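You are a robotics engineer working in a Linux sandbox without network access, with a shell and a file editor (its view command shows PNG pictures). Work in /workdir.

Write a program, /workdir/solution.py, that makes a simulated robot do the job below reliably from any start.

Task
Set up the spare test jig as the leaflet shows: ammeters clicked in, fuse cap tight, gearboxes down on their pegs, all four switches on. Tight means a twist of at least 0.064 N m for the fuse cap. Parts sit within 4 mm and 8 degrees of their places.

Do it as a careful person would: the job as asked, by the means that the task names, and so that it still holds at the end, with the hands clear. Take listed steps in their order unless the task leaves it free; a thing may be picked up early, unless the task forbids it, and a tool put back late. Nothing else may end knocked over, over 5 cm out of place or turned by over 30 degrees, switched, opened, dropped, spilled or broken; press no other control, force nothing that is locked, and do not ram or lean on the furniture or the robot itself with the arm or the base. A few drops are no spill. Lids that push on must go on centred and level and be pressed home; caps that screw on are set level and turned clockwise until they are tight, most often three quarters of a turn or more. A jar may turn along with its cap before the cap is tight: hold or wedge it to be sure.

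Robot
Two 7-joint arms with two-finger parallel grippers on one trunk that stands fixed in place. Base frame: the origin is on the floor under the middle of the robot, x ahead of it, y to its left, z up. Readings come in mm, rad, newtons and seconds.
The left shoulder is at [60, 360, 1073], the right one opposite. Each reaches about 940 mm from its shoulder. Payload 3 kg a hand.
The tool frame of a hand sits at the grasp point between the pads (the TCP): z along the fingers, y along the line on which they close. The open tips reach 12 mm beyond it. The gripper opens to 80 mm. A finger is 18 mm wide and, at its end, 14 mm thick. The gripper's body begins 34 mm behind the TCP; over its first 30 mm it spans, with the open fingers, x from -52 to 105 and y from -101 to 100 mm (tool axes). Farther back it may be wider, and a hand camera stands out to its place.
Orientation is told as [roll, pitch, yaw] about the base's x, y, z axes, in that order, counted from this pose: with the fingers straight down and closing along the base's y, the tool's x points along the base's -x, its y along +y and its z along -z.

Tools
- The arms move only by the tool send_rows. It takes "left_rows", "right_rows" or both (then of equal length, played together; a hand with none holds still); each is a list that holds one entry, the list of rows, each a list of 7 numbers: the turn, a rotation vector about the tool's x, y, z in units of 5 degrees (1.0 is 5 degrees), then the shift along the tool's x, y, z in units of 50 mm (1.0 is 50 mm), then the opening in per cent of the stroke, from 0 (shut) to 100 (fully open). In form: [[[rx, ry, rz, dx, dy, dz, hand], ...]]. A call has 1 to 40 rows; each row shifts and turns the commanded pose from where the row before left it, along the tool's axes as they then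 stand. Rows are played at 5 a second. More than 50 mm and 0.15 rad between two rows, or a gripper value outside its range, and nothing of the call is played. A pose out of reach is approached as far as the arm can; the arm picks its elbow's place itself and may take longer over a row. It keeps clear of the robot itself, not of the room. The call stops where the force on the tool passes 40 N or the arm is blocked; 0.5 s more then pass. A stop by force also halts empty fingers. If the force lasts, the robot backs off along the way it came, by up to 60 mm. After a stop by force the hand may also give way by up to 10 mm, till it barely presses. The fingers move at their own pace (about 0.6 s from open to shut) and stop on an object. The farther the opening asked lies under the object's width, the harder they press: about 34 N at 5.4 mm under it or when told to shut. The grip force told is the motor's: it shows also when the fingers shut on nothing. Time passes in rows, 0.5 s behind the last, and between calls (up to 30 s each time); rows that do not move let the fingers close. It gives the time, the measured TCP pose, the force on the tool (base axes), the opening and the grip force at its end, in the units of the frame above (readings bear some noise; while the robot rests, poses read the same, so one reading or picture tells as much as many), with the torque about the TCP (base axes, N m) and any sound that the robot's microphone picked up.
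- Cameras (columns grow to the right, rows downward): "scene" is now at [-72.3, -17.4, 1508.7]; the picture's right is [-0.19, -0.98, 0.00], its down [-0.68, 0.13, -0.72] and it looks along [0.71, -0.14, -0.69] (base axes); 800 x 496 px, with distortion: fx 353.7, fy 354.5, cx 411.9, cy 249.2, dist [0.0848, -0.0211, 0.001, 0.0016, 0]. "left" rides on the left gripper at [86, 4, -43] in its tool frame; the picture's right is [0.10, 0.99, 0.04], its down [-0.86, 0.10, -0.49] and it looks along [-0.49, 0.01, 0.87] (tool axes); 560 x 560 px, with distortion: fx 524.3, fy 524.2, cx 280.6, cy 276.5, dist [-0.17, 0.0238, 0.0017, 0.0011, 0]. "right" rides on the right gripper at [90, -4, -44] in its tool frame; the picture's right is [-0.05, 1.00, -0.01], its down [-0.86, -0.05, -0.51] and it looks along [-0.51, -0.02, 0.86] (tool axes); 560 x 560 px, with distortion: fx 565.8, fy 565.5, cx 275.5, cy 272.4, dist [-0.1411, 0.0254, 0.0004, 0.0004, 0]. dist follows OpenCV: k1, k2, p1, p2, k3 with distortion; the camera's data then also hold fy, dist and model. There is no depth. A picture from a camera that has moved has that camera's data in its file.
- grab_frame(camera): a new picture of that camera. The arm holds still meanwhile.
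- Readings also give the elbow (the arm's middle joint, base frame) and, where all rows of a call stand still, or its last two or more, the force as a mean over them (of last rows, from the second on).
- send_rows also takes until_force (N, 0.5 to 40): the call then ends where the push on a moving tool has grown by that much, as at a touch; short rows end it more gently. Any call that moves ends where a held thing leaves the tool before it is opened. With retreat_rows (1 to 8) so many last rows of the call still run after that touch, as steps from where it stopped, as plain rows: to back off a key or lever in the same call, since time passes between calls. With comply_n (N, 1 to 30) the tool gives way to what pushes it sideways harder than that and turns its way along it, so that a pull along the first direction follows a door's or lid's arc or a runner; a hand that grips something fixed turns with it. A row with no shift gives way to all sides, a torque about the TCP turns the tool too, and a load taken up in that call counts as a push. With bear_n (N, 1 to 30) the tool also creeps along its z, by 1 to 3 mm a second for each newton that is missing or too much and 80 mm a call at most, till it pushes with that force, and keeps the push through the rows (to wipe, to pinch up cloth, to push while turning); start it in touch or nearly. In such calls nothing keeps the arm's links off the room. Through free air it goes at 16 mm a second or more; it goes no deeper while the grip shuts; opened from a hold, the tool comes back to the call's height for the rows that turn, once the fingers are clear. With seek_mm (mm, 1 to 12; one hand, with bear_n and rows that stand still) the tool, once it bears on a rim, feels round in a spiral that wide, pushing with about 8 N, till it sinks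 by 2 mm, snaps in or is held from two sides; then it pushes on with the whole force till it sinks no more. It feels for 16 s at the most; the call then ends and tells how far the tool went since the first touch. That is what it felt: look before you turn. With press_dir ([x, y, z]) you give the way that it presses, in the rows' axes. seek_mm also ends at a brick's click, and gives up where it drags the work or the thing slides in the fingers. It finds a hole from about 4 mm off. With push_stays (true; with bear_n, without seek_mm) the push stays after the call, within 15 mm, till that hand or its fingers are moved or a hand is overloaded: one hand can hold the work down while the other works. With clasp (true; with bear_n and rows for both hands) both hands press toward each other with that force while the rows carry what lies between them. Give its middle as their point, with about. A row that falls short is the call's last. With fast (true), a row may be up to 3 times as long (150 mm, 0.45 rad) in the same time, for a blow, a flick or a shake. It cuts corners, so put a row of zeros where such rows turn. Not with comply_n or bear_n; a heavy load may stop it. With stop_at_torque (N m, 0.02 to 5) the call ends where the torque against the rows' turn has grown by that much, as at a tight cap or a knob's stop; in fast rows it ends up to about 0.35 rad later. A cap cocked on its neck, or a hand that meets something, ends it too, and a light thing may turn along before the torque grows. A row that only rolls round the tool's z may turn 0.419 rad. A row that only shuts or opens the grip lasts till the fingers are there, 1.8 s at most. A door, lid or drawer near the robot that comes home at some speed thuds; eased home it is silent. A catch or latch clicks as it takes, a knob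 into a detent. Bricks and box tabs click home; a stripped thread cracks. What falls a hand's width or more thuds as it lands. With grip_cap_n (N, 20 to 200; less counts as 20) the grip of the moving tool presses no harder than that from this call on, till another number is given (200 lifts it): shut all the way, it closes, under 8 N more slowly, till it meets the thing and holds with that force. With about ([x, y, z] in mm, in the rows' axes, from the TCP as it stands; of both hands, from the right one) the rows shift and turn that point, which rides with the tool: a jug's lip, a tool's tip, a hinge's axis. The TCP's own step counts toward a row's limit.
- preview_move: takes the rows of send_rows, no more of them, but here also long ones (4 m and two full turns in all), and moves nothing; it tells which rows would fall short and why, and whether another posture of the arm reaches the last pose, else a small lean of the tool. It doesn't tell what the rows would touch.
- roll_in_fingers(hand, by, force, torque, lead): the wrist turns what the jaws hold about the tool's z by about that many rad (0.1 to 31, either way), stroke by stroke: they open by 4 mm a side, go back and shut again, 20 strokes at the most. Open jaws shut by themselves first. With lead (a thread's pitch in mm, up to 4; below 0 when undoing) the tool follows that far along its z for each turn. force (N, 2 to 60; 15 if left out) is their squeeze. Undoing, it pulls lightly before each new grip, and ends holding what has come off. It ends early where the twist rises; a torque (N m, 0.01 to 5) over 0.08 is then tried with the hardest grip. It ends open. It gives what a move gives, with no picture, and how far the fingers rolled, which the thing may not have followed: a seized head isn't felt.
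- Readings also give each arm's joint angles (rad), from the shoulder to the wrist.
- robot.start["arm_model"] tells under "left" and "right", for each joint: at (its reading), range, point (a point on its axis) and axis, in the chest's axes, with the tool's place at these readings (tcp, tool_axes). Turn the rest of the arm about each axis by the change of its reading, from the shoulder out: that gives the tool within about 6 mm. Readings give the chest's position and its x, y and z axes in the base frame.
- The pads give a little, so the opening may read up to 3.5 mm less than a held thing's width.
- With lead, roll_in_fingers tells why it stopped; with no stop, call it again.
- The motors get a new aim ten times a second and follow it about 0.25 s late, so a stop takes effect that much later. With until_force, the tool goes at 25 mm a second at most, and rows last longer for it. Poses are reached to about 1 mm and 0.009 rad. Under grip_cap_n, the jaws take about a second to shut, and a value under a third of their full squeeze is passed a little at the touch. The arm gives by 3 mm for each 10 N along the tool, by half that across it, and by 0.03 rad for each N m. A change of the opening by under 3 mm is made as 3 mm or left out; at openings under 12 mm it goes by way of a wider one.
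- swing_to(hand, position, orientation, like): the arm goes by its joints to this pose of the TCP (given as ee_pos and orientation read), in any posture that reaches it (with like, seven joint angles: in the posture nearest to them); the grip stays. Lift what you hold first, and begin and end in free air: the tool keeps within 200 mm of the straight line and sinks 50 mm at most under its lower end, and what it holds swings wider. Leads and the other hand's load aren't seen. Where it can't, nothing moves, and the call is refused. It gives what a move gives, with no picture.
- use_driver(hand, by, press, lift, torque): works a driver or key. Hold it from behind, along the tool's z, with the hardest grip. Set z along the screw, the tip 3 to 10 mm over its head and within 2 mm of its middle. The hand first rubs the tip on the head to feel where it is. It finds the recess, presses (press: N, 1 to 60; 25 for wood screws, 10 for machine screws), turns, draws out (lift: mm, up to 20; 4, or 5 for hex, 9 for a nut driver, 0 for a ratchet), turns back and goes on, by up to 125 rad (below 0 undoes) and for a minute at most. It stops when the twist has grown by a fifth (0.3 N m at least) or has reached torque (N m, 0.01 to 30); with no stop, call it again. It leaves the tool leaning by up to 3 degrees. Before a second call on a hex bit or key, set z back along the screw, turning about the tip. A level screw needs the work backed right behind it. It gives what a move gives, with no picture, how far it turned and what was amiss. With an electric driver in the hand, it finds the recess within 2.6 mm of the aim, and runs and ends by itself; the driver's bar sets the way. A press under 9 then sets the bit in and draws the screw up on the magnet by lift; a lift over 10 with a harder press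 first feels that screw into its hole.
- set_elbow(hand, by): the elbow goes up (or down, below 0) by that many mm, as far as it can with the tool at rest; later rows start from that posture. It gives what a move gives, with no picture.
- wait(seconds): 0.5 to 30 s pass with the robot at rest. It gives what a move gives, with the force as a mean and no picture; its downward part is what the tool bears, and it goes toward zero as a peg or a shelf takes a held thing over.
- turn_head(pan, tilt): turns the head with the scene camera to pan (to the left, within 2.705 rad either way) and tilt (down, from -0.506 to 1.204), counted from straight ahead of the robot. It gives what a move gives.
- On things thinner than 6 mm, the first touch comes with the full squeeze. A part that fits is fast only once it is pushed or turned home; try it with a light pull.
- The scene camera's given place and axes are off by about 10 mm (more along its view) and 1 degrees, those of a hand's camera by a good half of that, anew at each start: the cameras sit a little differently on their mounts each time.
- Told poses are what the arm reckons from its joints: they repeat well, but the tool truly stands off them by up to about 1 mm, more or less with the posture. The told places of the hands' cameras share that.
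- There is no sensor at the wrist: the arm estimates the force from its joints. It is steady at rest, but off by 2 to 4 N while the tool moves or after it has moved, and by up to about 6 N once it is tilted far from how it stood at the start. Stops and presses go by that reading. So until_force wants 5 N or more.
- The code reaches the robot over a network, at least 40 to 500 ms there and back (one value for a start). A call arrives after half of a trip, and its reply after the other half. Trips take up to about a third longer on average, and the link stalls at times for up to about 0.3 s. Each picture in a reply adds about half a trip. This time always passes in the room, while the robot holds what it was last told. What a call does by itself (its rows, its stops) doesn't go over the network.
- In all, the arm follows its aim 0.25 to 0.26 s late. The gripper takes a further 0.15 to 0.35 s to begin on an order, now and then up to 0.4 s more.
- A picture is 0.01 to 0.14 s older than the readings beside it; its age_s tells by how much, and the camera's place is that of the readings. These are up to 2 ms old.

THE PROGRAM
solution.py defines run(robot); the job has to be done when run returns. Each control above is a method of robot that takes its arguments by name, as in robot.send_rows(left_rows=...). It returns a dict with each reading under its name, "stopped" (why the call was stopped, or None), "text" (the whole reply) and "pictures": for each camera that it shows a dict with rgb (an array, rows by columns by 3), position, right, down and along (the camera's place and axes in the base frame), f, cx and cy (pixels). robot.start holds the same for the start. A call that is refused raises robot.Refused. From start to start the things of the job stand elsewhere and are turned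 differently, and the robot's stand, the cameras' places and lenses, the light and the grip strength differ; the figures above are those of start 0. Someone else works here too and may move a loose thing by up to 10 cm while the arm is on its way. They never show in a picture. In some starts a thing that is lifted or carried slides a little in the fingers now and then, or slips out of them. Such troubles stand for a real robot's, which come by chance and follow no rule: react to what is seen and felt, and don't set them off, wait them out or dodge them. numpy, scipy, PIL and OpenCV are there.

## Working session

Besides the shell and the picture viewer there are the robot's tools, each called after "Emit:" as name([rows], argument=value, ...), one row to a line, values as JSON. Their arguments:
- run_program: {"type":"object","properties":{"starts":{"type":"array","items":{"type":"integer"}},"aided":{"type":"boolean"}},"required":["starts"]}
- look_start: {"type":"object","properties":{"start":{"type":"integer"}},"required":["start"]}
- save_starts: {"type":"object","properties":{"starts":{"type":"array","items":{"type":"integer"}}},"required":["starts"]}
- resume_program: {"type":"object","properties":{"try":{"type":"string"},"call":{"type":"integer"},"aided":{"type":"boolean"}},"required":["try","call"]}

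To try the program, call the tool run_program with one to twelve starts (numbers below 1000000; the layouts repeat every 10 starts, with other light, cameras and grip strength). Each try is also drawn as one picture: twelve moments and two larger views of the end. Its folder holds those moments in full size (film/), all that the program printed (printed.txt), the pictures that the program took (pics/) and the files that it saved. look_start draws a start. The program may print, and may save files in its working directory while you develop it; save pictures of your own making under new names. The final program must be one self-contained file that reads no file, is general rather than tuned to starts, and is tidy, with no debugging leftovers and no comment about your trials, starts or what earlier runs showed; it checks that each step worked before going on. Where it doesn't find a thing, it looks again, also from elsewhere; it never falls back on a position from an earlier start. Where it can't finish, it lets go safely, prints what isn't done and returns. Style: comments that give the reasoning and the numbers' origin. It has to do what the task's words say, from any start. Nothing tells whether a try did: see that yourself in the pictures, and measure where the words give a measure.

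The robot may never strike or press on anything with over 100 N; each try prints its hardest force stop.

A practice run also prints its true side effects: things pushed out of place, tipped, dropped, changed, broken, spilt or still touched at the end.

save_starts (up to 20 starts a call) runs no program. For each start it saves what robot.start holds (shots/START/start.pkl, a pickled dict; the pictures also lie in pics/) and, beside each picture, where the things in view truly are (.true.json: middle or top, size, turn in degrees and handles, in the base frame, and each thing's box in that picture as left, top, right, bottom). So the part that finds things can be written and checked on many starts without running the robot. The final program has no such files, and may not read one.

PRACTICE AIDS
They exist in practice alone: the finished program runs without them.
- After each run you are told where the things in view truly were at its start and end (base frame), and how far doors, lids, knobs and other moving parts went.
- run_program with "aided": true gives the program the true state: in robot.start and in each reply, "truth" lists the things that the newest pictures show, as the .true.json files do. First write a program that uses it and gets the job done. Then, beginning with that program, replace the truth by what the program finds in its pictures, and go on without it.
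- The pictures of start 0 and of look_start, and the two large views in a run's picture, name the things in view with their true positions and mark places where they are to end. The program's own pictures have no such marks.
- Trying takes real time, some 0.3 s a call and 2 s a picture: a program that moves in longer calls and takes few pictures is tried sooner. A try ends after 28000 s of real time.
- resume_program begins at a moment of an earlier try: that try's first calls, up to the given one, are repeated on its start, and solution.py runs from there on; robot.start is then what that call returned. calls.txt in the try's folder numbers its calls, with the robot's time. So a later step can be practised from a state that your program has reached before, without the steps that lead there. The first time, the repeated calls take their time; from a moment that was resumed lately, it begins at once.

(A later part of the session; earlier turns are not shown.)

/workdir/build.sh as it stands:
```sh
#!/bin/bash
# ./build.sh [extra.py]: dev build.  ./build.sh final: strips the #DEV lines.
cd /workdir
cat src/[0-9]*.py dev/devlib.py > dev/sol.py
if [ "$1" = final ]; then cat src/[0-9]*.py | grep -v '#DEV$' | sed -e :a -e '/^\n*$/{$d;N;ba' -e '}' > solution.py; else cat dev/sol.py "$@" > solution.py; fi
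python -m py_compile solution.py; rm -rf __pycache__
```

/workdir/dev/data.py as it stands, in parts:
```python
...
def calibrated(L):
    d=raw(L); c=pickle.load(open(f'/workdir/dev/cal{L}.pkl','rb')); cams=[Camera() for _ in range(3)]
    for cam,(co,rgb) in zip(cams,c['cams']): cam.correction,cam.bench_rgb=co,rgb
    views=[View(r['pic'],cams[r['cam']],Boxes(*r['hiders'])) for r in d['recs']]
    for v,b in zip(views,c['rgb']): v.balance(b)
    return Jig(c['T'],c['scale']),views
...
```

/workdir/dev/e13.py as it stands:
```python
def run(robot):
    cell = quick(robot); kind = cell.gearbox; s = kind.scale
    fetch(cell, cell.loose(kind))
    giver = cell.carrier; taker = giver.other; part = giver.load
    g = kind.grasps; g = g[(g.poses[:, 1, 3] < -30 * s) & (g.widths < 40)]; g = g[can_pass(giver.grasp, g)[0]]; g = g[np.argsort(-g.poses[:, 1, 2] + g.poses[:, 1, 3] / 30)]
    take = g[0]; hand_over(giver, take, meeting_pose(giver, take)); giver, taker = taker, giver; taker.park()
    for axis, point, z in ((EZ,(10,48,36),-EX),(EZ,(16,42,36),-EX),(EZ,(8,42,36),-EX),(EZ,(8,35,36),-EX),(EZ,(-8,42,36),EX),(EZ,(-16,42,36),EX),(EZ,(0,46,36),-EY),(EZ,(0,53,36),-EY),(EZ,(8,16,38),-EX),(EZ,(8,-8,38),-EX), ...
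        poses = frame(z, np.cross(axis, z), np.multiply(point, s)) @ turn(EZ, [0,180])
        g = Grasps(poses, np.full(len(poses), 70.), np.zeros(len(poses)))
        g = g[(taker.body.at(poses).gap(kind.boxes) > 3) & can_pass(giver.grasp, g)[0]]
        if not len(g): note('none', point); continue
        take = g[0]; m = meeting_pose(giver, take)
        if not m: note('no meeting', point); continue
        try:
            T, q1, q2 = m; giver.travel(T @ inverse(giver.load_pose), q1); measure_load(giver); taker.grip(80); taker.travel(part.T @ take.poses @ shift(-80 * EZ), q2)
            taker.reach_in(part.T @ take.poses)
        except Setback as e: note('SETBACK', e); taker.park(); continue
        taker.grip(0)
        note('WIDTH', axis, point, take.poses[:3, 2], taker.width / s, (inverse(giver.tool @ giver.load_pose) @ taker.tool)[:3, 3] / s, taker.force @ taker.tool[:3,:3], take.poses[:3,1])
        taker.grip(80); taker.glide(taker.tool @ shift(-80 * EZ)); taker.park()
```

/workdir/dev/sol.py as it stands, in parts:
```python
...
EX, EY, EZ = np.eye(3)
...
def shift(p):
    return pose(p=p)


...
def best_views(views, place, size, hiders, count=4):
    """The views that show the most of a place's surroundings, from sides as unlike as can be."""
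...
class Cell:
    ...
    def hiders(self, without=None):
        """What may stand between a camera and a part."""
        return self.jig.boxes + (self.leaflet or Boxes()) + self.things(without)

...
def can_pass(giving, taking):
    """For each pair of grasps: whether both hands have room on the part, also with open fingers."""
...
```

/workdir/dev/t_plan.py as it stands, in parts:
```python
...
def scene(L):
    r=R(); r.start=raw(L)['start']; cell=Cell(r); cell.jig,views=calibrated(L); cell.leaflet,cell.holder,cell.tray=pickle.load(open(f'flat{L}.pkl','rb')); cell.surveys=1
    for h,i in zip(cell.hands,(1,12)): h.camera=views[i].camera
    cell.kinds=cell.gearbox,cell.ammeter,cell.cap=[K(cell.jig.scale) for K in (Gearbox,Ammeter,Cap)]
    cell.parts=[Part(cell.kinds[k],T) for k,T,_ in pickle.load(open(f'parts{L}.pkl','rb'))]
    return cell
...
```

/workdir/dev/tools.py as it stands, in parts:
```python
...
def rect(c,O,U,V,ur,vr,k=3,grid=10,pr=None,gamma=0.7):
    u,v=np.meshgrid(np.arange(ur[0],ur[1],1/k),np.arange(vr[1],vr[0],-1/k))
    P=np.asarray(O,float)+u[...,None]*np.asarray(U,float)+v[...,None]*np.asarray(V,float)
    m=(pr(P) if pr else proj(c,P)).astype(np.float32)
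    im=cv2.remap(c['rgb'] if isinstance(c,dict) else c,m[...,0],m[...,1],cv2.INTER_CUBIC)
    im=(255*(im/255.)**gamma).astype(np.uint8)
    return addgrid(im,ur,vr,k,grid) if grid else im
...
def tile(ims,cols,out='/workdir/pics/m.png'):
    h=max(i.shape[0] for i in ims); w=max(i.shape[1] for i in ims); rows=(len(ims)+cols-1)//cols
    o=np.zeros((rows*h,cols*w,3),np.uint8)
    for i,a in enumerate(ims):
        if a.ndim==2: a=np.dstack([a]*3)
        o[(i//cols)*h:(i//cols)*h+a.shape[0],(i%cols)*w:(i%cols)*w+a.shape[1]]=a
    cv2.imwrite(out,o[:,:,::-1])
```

View /workdir/pics/m.png

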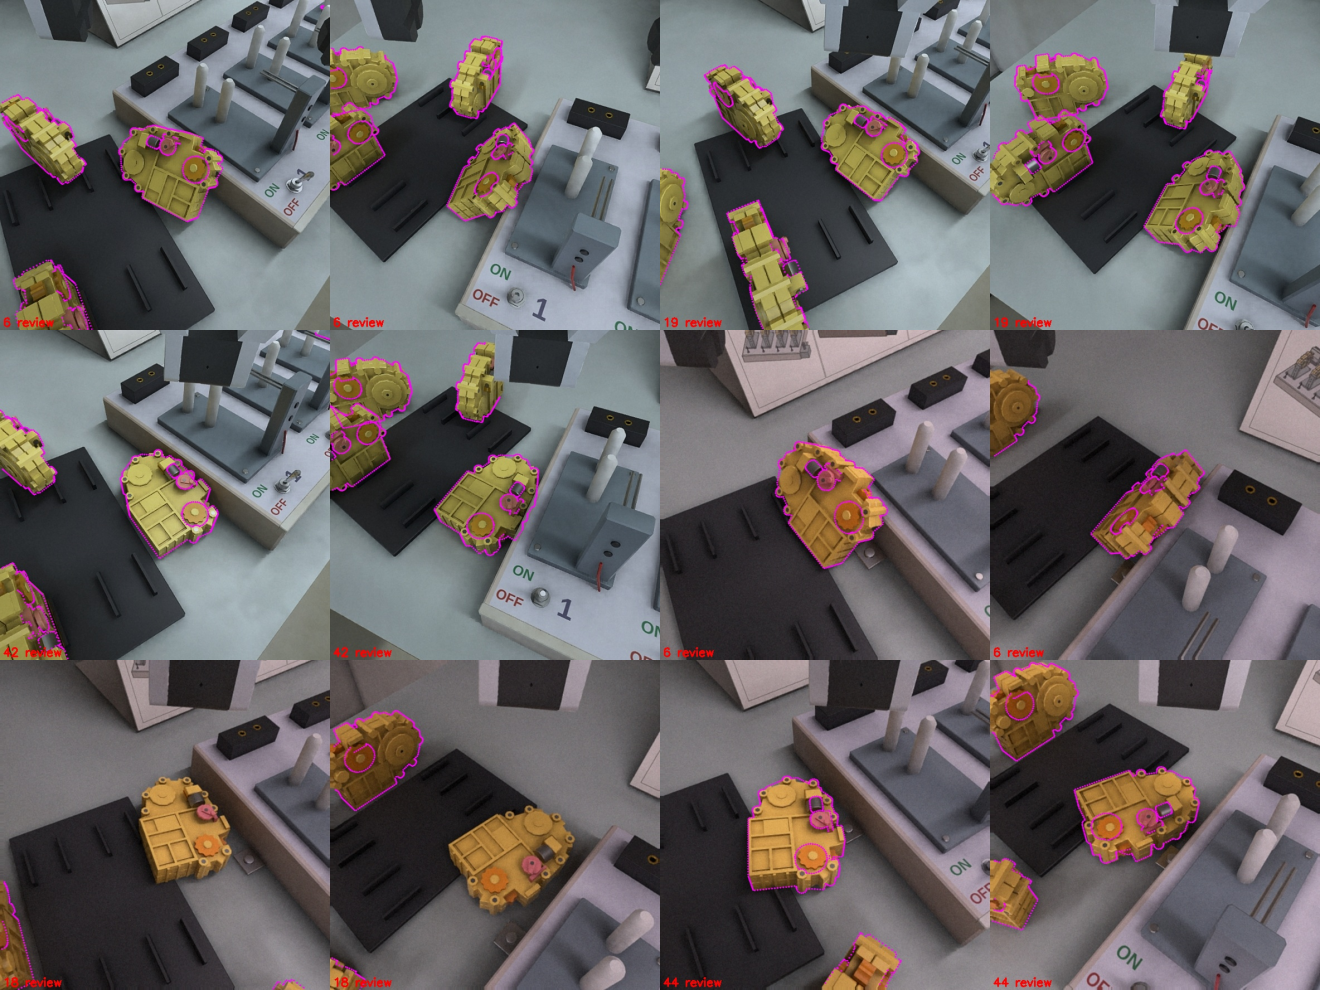

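```bash
cd /workdir; python - <<'EOF'
s=open('dev/e13.py').read()
a=s.index('    g = kind.grasps;'); b=s.index('    take = g[0]; hand_over')
s=s[:a]+'''    g = kind.grasps; g = g[(g.poses[:, 1, 3] > 30 * s) & (g.widths < 40) & (g.poses[:, 2, 3] < 20)]; g = g[can_pass(giver.grasp, g)[0]]; g = g[np.argsort(g.poses[:, 1, 2] - g.poses[:, 2, 2])]
'''+s[b:]
a=s.index('((EZ,(10,48,36)'); b=s.index(':\n        poses = frame')
s=s[:a]+'((EZ,(26,-20,57),-EX),(EZ,(30,-20,57),-EX),(EY,(26,-8,57),-EX),(EZ,(26,5,60),-EX),(EZ,(-25.5,-23,39),EX),(EX,(2,3,62),-EZ),(EX,(0,12,20),EZ),(EY,(0,15,82),-EZ))'+s[b:]
open('dev/e13.py','w').write(s)
EOF
./build.sh dev/e13.py; cd dev; cat > v_tray.py <<'EOF'
from t_plan import *
ims=[]
for L in (5,8,4):
    cell=scene(L); _,views=calibrated(L); T=cell.tray.poses[0]@shift([0,0,-3]); s=cell.jig.scale
    v=best_views(views,T[:3,3],90,cell.hiders(),2)
    for v in v[:2]:
        ims.append(rect(v.rgb,T[:3,3]+[0,0,5],T[:3,0]*s,T[:3,1]*s,(-90,90),(-145,145),2.2,20,v.project,0.45))
tile(ims[:4],4)
EOF
python v_tray.py
```

```text
(no output)
```

Emit:
run_program(starts=[5], aided=true)

```text
start 5: the program ran to its end; ended at 209 s after 123 calls; force stops 0; side effects: rj gearbox2 is still touched; picture: runs/030_start5/film.png
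truly, at the start (base frame, mm): yellow gearbox middle [694.0, 229.0, 784.0], turned 8.0 degrees; yellow gearbox middle [640.0, 66.0, 784.0], turned 29.0 degrees; yellow gearbox middle [888.0, -63.0, 784.0], turned 115.0 degrees; yellow gearbox middle [844.0, 248.0, 784.0], turned 56.0 degrees; plug-in ammeter middle [832.0, -568.0, 764.0], turned -120.0 degrees; plug-in ammeter middle [762.0, -717.0, 764.0], turned 148.0 degrees; plug-in ammeter middle [655.0, -681.0, 768.0], turned 90.0 degrees; fuse cap middle [501.0, -585.0, 757.0], turned 7.0 degrees; spare jig first switch middle [620.0, -52.0, 807.0], turned to -0.0 degrees (shut 0.0, open 32.0); spare jig fourth switch middle [559.0, -324.0, 807.0], turned to -0.0 degrees (shut 0.0, open 32.0); spare jig second switch middle [600.0, -142.0, 807.0], turned to -0.0 degrees (shut 0.0, open 32.0); spare jig third switch middle [579.0, -233.0, 807.0], turned to -0.0 degrees (shut 0.0, open 32.0); gearbox holder middle [810.0, 106.0, 755.0], turned -97.0 degrees
truly, at the end (base frame, mm): yellow gearbox middle [694.0, 229.0, 784.0], turned 8.0 degrees; yellow gearbox middle [697.0, -46.0, 977.0], turned 1.0 degrees; yellow gearbox middle [888.0, -63.0, 784.0], turned 115.0 degrees; yellow gearbox middle [844.0, 248.0, 784.0], turned 56.0 degrees; plug-in ammeter middle [832.0, -568.0, 764.0], turned -120.0 degrees; plug-in ammeter middle [762.0, -717.0, 764.0], turned 148.0 degrees; plug-in ammeter middle [814.0, -664.0, 764.0], turned 172.0 degrees; plug-in ammeter middle [655.0, -681.0, 768.0], turned 90.0 degrees; fuse cap middle [501.0, -585.0, 757.0], turned 7.0 degrees; spare jig second switch middle [600.0, -142.0, 807.0], turned to -0.0 degrees (shut 0.0, open 32.0); gearbox holder middle [810.0,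 106.0, 755.0], turned -97.0 degrees; spare jig third switch middle [579.0, -233.0, 807.0], turned to -0.0 degrees (shut 0.0, open 32.0); spare jig fourth switch middle [559.0, -324.0, 807.0], turned to -0.0 degrees (shut 0.0, open 32.0)
truly, parts that move: spare jig first switch turns from 0 (shut) to 32 (open) degrees: -0 at the start, -0 to -0 on the way, -0 at the end; spare jig fourth switch turns from 0 (shut) to 32 (open) degrees: -0 at the start, -0 to -0 on the way, -0 at the end; spare jig second switch turns from 0 (shut) to 32 (open) degrees: -0 at the start, -0 to -0 on the way, -0 at the end; spare jig third switch turns from 0 (shut) to 32 (open) degrees: -0 at the start, -0 to -0 on the way, -0 at the end
```

```bash
cd /workdir && grep -hE "WIDTH|none|SETB|no meet|reach s" runs/030*/log.txt | cut -c1-250
```

```text
40 72s WIDTH [0. 0. 1.] (26, -20, 57) [-1. 0. 0.] 16.1 [ 26.06 -20.47 58.7 ] [ 0.19 1.03 -1.56] [0. 0. 1.]
56 98s WIDTH [0. 0. 1.] (30, -20, 57) [-1. 0. 0.] 15.6 [ 30.17 -19.93 58.42] [ 0.93 0.67 -0.04] [0. 0. 1.]
71 122s WIDTH [0. 1. 0.] (26, -8, 57) [-1. 0. 0.] 40.5 [26.55 -8.43 56.32] [-0.91 -2.83 -2.21] [0. 1. 0.]
74 128s none (26, 5, 60)
86 150s WIDTH [0. 0. 1.] (-25.5, -23, 39) [1. 0. 0.] 0.000 [-29.95 -23.19 41.63] [-1.38 4.02 -1.67] [0. 0. 1.]
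105 180s WIDTH [1. 0. 0.] (2, 3, 62) [ 0. 0. -1.] 37.3 [ 3.13 2.54 62.34] [-3.05 1.75 -0.36] [1. 0. 0.]
108 186s none (0, 12, 20)
120 203s WIDTH [0. 1. 0.] (0, 15, 82) [ 0. 0. -1.] 0.000 [-0.68 14.33 90.2 ] [-3.08 -2.41 -7.87] [0. 1. 0.]
```

View /workdir/pics/m.png

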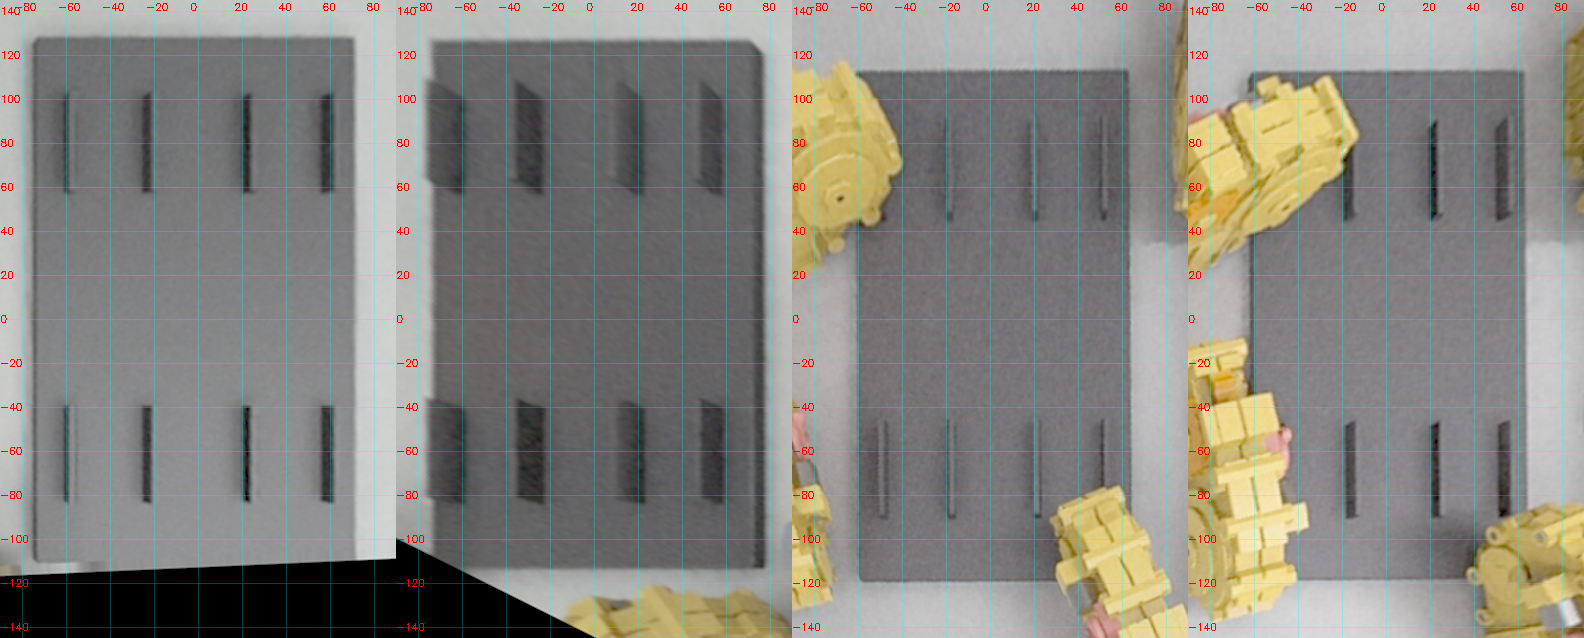

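```bash
cd /workdir && wc -l src/* dev/devlib.py && cat build.sh
```

```text
    13 src/00_head.py
   178 src/10_geometry.py
   125 src/20_arm.py
   257 src/30_vision.py
    85 src/40_models.py
   120 src/45_jig.py
   221 src/46_finding.py
   235 src/47_kinds.py
   359 src/50_hand.py
   197 src/60_cell.py
   389 src/70_moving.py
   143 src/80_seating.py
   113 src/85_finishing.py
    53 src/90_main.py
    62 dev/devlib.py
  2550 total
#!/bin/bash
# ./build.sh [extra.py]: dev build.  ./build.sh final: strips the #DEV lines.
cd /workdir
cat src/[0-9]*.py dev/devlib.py > dev/sol.py
if [ "$1" = final ]; then cat src/[0-9]*.py | grep -v '#DEV$' | sed -e :a -e '/^\n*$/{$d;N;ba' -e '}' > solution.py; else cat dev/sol.py "$@" > solution.py; fi
python -m py_compile solution.py; rm -rf __pycache__
```

```bash
cd /workdir && cat src/47_kinds.py
```

```text
# ---------------------------------------------------------------------------
# The three kinds of part: how each lies, is held and is seated.
# ---------------------------------------------------------------------------

class Grasps:
    """Tool poses in a part's axes, with the part's width there and a cost for a poor hold.

    `entries` are the poses at which the fingers shut; a part that lies askew between them then
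    turns flat to the pads, which gives `poses`.
    """

    def __init__(self, poses, widths, costs, openings=None, entries=None):
        self.poses, self.widths, self.costs = poses, widths, costs
        self.openings = np.minimum(widths + 10, STROKE) if openings is None else openings
        self.entries = poses if entries is None else entries

    def __len__(self):
        return len(self.poses)

    def __getitem__(self, index):
        return Grasps(*(field[index] for field in (self.poses, self.widths, self.costs, self.openings, self.entries)))

    def spun(self, spins):
        grasps = self[np.tile(np.arange(len(self)), len(spins))]
        grasps.poses = grasps.entries = np.repeat(spins, len(self), 0) @ grasps.poses
        return grasps


class Kind:
    """What the subclasses give, in model measures:

    spans: boxes round the part.  level: the height at which it shows best from above.
    rests: its usual ways to lie.  stands: the ways to put it down.
    twin_turns: turns under which it looks much the same.
    holds: rows of closing axis, width, grasp point and cost; each is taken from all round that axis.
    skews: how far askew (degrees about the tool's x and z) a makeshift grasp may be.
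    least_cover: the least area of it that each pad must meet.  push_line: x and y of its pins' middle.
    hover: how high over its seat it clears the jig.
    sure_enough: the rating from which a fit is believed; chance fits to shadows stay under it.
    """

    spins = np.eye(4)[None]  # turns that leave the part as it is
    passable = True  # big enough for two hands at once

    def __init__(self, scale):
        self.scale, self.rng = scale, np.random.default_rng(0)
        self.shape = Shape(self.solids(), scale, 2.5)
        self.boxes = Boxes.spanning(self.spans, scale)
        corners = np.concatenate([corners for _, corners in self.shape.solids])
        self.hull = corners[ConvexHull(corners).vertices]
        self.centre = (corners.min(0) + corners.max(0)) / 2
        self.size = np.ptp(corners, axis=0).max() / 2
        self.marks = np.stack(grid(*zip(corners.min(0), corners.max(0))), 1)
        self.twins = [turn(axis, degrees, np.multiply(about, scale)) for axis, degrees, about in self.twin_turns]
        self.sketches = Sketches(self.shape, self.centre, 0.2 * self.size + 1)
        self.skin = Shape([("black", block(*span)) for span in self.spans], scale, 50).skin(self.size ** 2 / 130)
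        self.grasps = self.all_grasps()

    def all_grasps(self):
        angles, rolls = grid(np.arange(0, 360, 10), (0, 180))
        poses = [shift(np.multiply(point, self.scale)) @ turn(axis, angles) @ frame(np.roll(axis, 1), np.roll(axis, 2))
                 @ turn(EZ, rolls) for axis, _, point, _ in self.holds]
        widths, costs = (np.repeat([hold[k] for hold in self.holds], len(angles)) for k in (1, 3))
        grasps = Grasps(np.concatenate(poses), widths * self.scale, costs)
        camera = CAMERA_CASE.at(USUAL_MOUNT).grown(4)
        room = (HAND_BODY + camera).at(grasps.poses).gap(self.boxes) - 2
        for back in (0, 15, 30):
            room = np.minimum(room, finger_boxes(grasps.openings).at(grasps.poses @ shift(-back * EZ)).gap(self.boxes))
        return grasps[room > 1]

    def makeshifts(self, T, tightness):
        """Grasps for a part at T that lies in a tight or far place: askew, with the tips only, barely open.

        They grow out of the neat ones by rounds of random changes, in which the best of each lives on.
        tightness(tool poses, openings) is the cost for a lack of room round the hand.
        """
        neat = self.grasps.spun(self.spins)
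        stems = self.rng.choice(np.nonzero((T @ neat.poses)[:, 2, 2] < -0.3)[0], 9000)
        # A change is a slide along the tool's axes, a turn about them, and an opening beyond the width.
        skew_x, skew_z = np.radians(self.skews)
        low, high = np.array([(-6, 6), (-10, 10), (-14, 2), (-skew_x, skew_x), (-0.1, 0.1), (-skew_z, skew_z), (2, 26)]).T
        changes = self.rng.uniform(low, high, (len(stems), 7))
        changes[:, [1, 3, 5, 6]] *= self.rng.uniform(0.2, 1, (len(stems), 1))
        for spread, keep in ((0.2, 400), (0.12, 250), (0.08, 160), (0.05, 160), (0.03, 160), (0, 160)):
            grasps, flaws = self.changed(neat[stems], changes)
            order = np.argsort(grasps.costs + 4 * flaws + 3 * (flaws > 0) + tightness(T @ grasps.entries, grasps.openings))
            best = first_of_each(order, stems[order])[:keep]
            steps = self.rng.normal(size=(4000 // keep, len(best), 7)) * spread * (high - low)
            steps *= self.rng.random(steps.shape) < 0.5
            steps[0] = 0
            stems, changes = np.tile(stems[best], len(steps)), np.clip(changes[best] + steps, low, high).reshape(-1, 7)
        return grasps[best[flaws[best] == 0]]

    def changed(self, neat, changes):
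        """Changed grasps, and by how much (about mm) each falls short of being usable on this part."""
        poses = nudged(neat.poses, changes[:, :6] * [1, 0, 1, 0, 1, 0])
        entries = nudged(poses, changes[:, :6] * [0, 1, 0, 1, 0, 1])
        openings = np.minimum(neat.widths + changes[:, 6], STROKE)
        clearance = finger_boxes(openings).at(entries).gap(self.boxes, 5)
        cover = np.minimum(self.cover(poses, entries, neat.widths), self.cover(poses, poses, neat.widths))
        costs = (neat.costs + 1 + 5 * ((changes[:, [3, 5]] / np.radians(self.skews)) ** 2).sum(1)
                 + 8 * self.least_cover / (cover + 0.2 * self.least_cover) + 4 / np.maximum(clearance, 1))
        flaws = [1.7 - clearance, 1 - finger_boxes(openings, TIP_TRACK).at(entries).gap(self.boxes, 1), 4 - 4 * cover / self.least_cover,
                 3 - HAND_BODY.at(entries).gap(self.boxes, 3), -2 - finger_boxes(neat.widths).at(poses).gap(self.boxes, 0)]
        return Grasps(poses, neat.widths, costs, openings, entries), np.maximum(flaws, 0).sum(0)

    def cover(self, poses, entries, widths):
        """The area of the part's faces that the poorer of the two pads meets as the fingers shut."""
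        spots = apply(inverse(poses) @ entries, PAD_SPOTS)
        closing = (inverse(poses) @ entries)[:, None, :3, 1]
        areas = []
        for side in (1, -1):
            met = spots + closing * (side * (widths[:, None, None] / 2 - 1.6) - spots[..., 1:2]) / closing[..., 1:2]
            areas.append(self.boxes.contain(apply(poses, met)).mean(1) * PAD_AREA)
        return np.minimum(*areas)

    def ways_down(self, grasps):
        """Ways to put the part on a floor at z = 0: how it is let go, how it then lies, and the cost by grasp.

        Where the hand has no room at a proper stand, the part is let go tilted and left to settle.
        """
        angles = np.array([0, 15, -15, 30, -30, 50, -50, 75, -75])
        tilts = np.r_[turn(EX, angles), turn(EY, angles)]
        stands = (self.stands[:, None] @ self.spins).reshape(-1, 4, 4)
        released = (tilts[:, None] @ stands).reshape(-1, 4, 4)
        released[:, 2, 3] -= self.lowest(released)
        tools = released[:, None] @ grasps.poses
        leans = angle_between(tools[..., :3, 2], -EZ)
        costs = np.repeat(np.tile(angles, 2), len(stands))[:, None] ** 2 / 150 + np.maximum(leans - 30, 0) ** 2 / 100
        costs[((finger_boxes(grasps.openings) + USUAL_BODY).lowest(tools) < 2) | (leans > 70)] = np.inf
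        return released, np.tile(stands, (len(tilts), 1, 1)), costs

    def awkwardness(self, grasps):
        """A push into the seat twists the part in the fingers the more, the farther they are off its line."""
        return norm(grasps.poses[:, :2, 3] - np.multiply(self.push_line, self.scale), axis=1) / 6

    def lowest(self, T):
        return (T[..., 2, :3] @ self.hull.T).min(-1) + T[..., 2, 3]

    def difference(self, A, B):
        """How far (mm) the part's corners lie apart between two poses, on average."""
        return norm(apply(A, self.marks) - apply(B, self.marks), axis=-1).mean(-1)


class Ammeter(Kind):
    name, solids, level, sure_enough = "ammeter", staticmethod(ammeter_solids), 26, 0.57
    spans = [(-32, 32, -14.6, 13.4, 0, 58.2), (-11.5, 11.5, -2, 2, -13.7, 0)]
    rests, stands = turn(EX, [90, 90, 90, -90, -90, 0]), turn(EX, [90, -90])
    twin_turns = [(EY, degrees, (0, 0, 28)) for degrees in (90, 180, 270)]
    holds = ([(EX, 64, (0, y, z), abs(y) / 12) for y in (-14, -6, -0.5, 5, 12) for z in (11, 22, 34, 46)]
             + [(EY, 28, (x, -0.6, z), 0.3 + abs(x) / 30) for x in (-20, 0, 20) for z in (11, 28, 44, 52)]
             + [(EZ, 58.2, (x, y, 29.1), 1) for x in (-23, 23) for y in (-6, 5)]
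             + [(EZ, 58.2, (x, y, 29.1), 2) for x in (-20, 0, 20) for y in (-15.5, 15.5)])
    skews, least_cover, push_line, hover = (22, 20), 35, (0, 0), 18

    @staticmethod
    def seats(jig):
        return [jig.at(x, SOCKET_Y, SOCKET_TOP + 0.7) for x in BAYS]

    @staticmethod
    def evidence(view):
        """Black from behind; from the front colourless and full of print."""
        bright = view.look[..., 0]
        busy = cv2.blur(np.minimum(abs(bright - cv2.blur(bright, (7, 7))), 0.05), (21, 21))
        return np.maximum(darkness(view.look), np.minimum(ramp(busy, 0.008, 0.024), -yellowness(view.look)))


class Cap(Kind):
    name, solids, level, sure_enough = "fuse cap", staticmethod(cap_solids), 14, 0.62
    spans = [(-10.3, 10.3, -2, 2, 0, 14.7), (-2, 2, -10.3, 10.3, 0, 14.7), (-8, 8, -8, 8, 0, 14.6),
             (-5, 5, -5, 5, -7.9, 0), (-2.4, 2.4, -2.4, 2.4, -22.3, -7.9)]
    rests, stands = turn(EX, [90, 90, 70, 180]), turn(EX, [90])
    twin_turns = [(axis, degrees, (0, 0, 7)) for axis in (EX, EY) for degrees in (90, -90)] + [(EX, 180, (0, 0, 7))]
    holds = ([(EX, 20.7, (0, y, z), cost + abs(z - 9) / 6) for y, cost in ((0, 0), (4.5, 0.5), (7, 1.5))
              for z in (-2.5, 3, 9, 15)]
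             + [(EZ, 37, (0, y, -3.8), 2) for y in (0, 4)])
    spins = turn(EZ, np.arange(0, 360, 10))
    skews, least_cover, push_line, hover, passable = (25, 30), 17, (0, 0), 26, False

    def __init__(self, scale):
        super().__init__(scale)
        self.marks *= EZ  # it is round: only its axis counts

    @staticmethod
    def seats(jig):
        return [jig.at(*NECK, NECK_TOP + 3)]

    @staticmethod
    def evidence(view):
        return darkness(view.look)


class Gearbox(Kind):
    name, solids, level, sure_enough = "gearbox", staticmethod(gearbox_solids), 45, 0.5
    spans = [(-13.1, 13.1, -8.3, 47, 0, 35), (-14, 14, -8.3, 54.2, 35, 66), (-13.6, 13.6, -26, 38, 66, 76),
             (-13.6, 13.6, 38, 50, 66, 72.8),
             (-17.4, 12, -26, -8.3, 2, 66), (-17.4, 12, -38, -26, 7.2, 71.6), (-17.4, 12, -54.4, -38, 15, 63),
             (12, 22.6, -27.9, -8, 48, 64.5), (14, 19.4, -6.5, 12, 51.5, 69.7)]
    rests, stands = turn(EY, [0, 0, 0, 0, 90, -90]), turn(EY, [0, 0, -90])
    twin_turns = [(EZ, 180, (0, 0, 0))]
    holds = ([(EX, 28, (0, y, z), cost) for y, z, cost in ((27, 54, 0), (27, 61, 0.3), (38, 48, 0.7), (40, 58, 1))]
             + [(EX, 26.2, (0, y, z), 0.5) for y, z in ((34, 24), (32, 13), (8, 13))]
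             + [(EX, 29.4, (-2.7, y, z), 3) for y, z in ((-42, 50), (-41, 38), (-34, 28))]
             + [(EX, 27.2, (0, -17, 79), 3)]
             + [(EZ, 64.4, (x, -37, 39.4), 5) for x in (-8, 8)]
             + [(EZ, 72.8, (x, 48, 36.4), 4) for x in (-8, 8)])
    skews, least_cover, push_line, hover = (38, 40), 60, (0, 16), 40

    @staticmethod
    def seats(jig):
        return [jig.at(x, PEGS_Y[0] + 0.6, 70.2) for x in BAYS]

    @staticmethod
    def evidence(view):
        return yellowness(view.look)


class Part:
    def __init__(self, kind, T):
        self.kind, self.T = kind, T
        self.seat = None  # the number of its seat, once it is in
        self.failed_tools = []  # tool poses at which picking it up didn't work
        self.tries = 0  # how often it has been fetched
        self.handlings = 0  # handovers and tries at a seat since it last lay on the bench

    def grudge(self, tools):
        """A cost for tool poses like those that failed, so that the next try differs."""
        return sum(10 * np.maximum(1 - distance / 30 - angle / 60, 0)
                   for distance, angle in (apart(tools, failed) for failed in self.failed_tools))

    @property
    def middle(self):
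        return apply(self.T, self.kind.centre)
```

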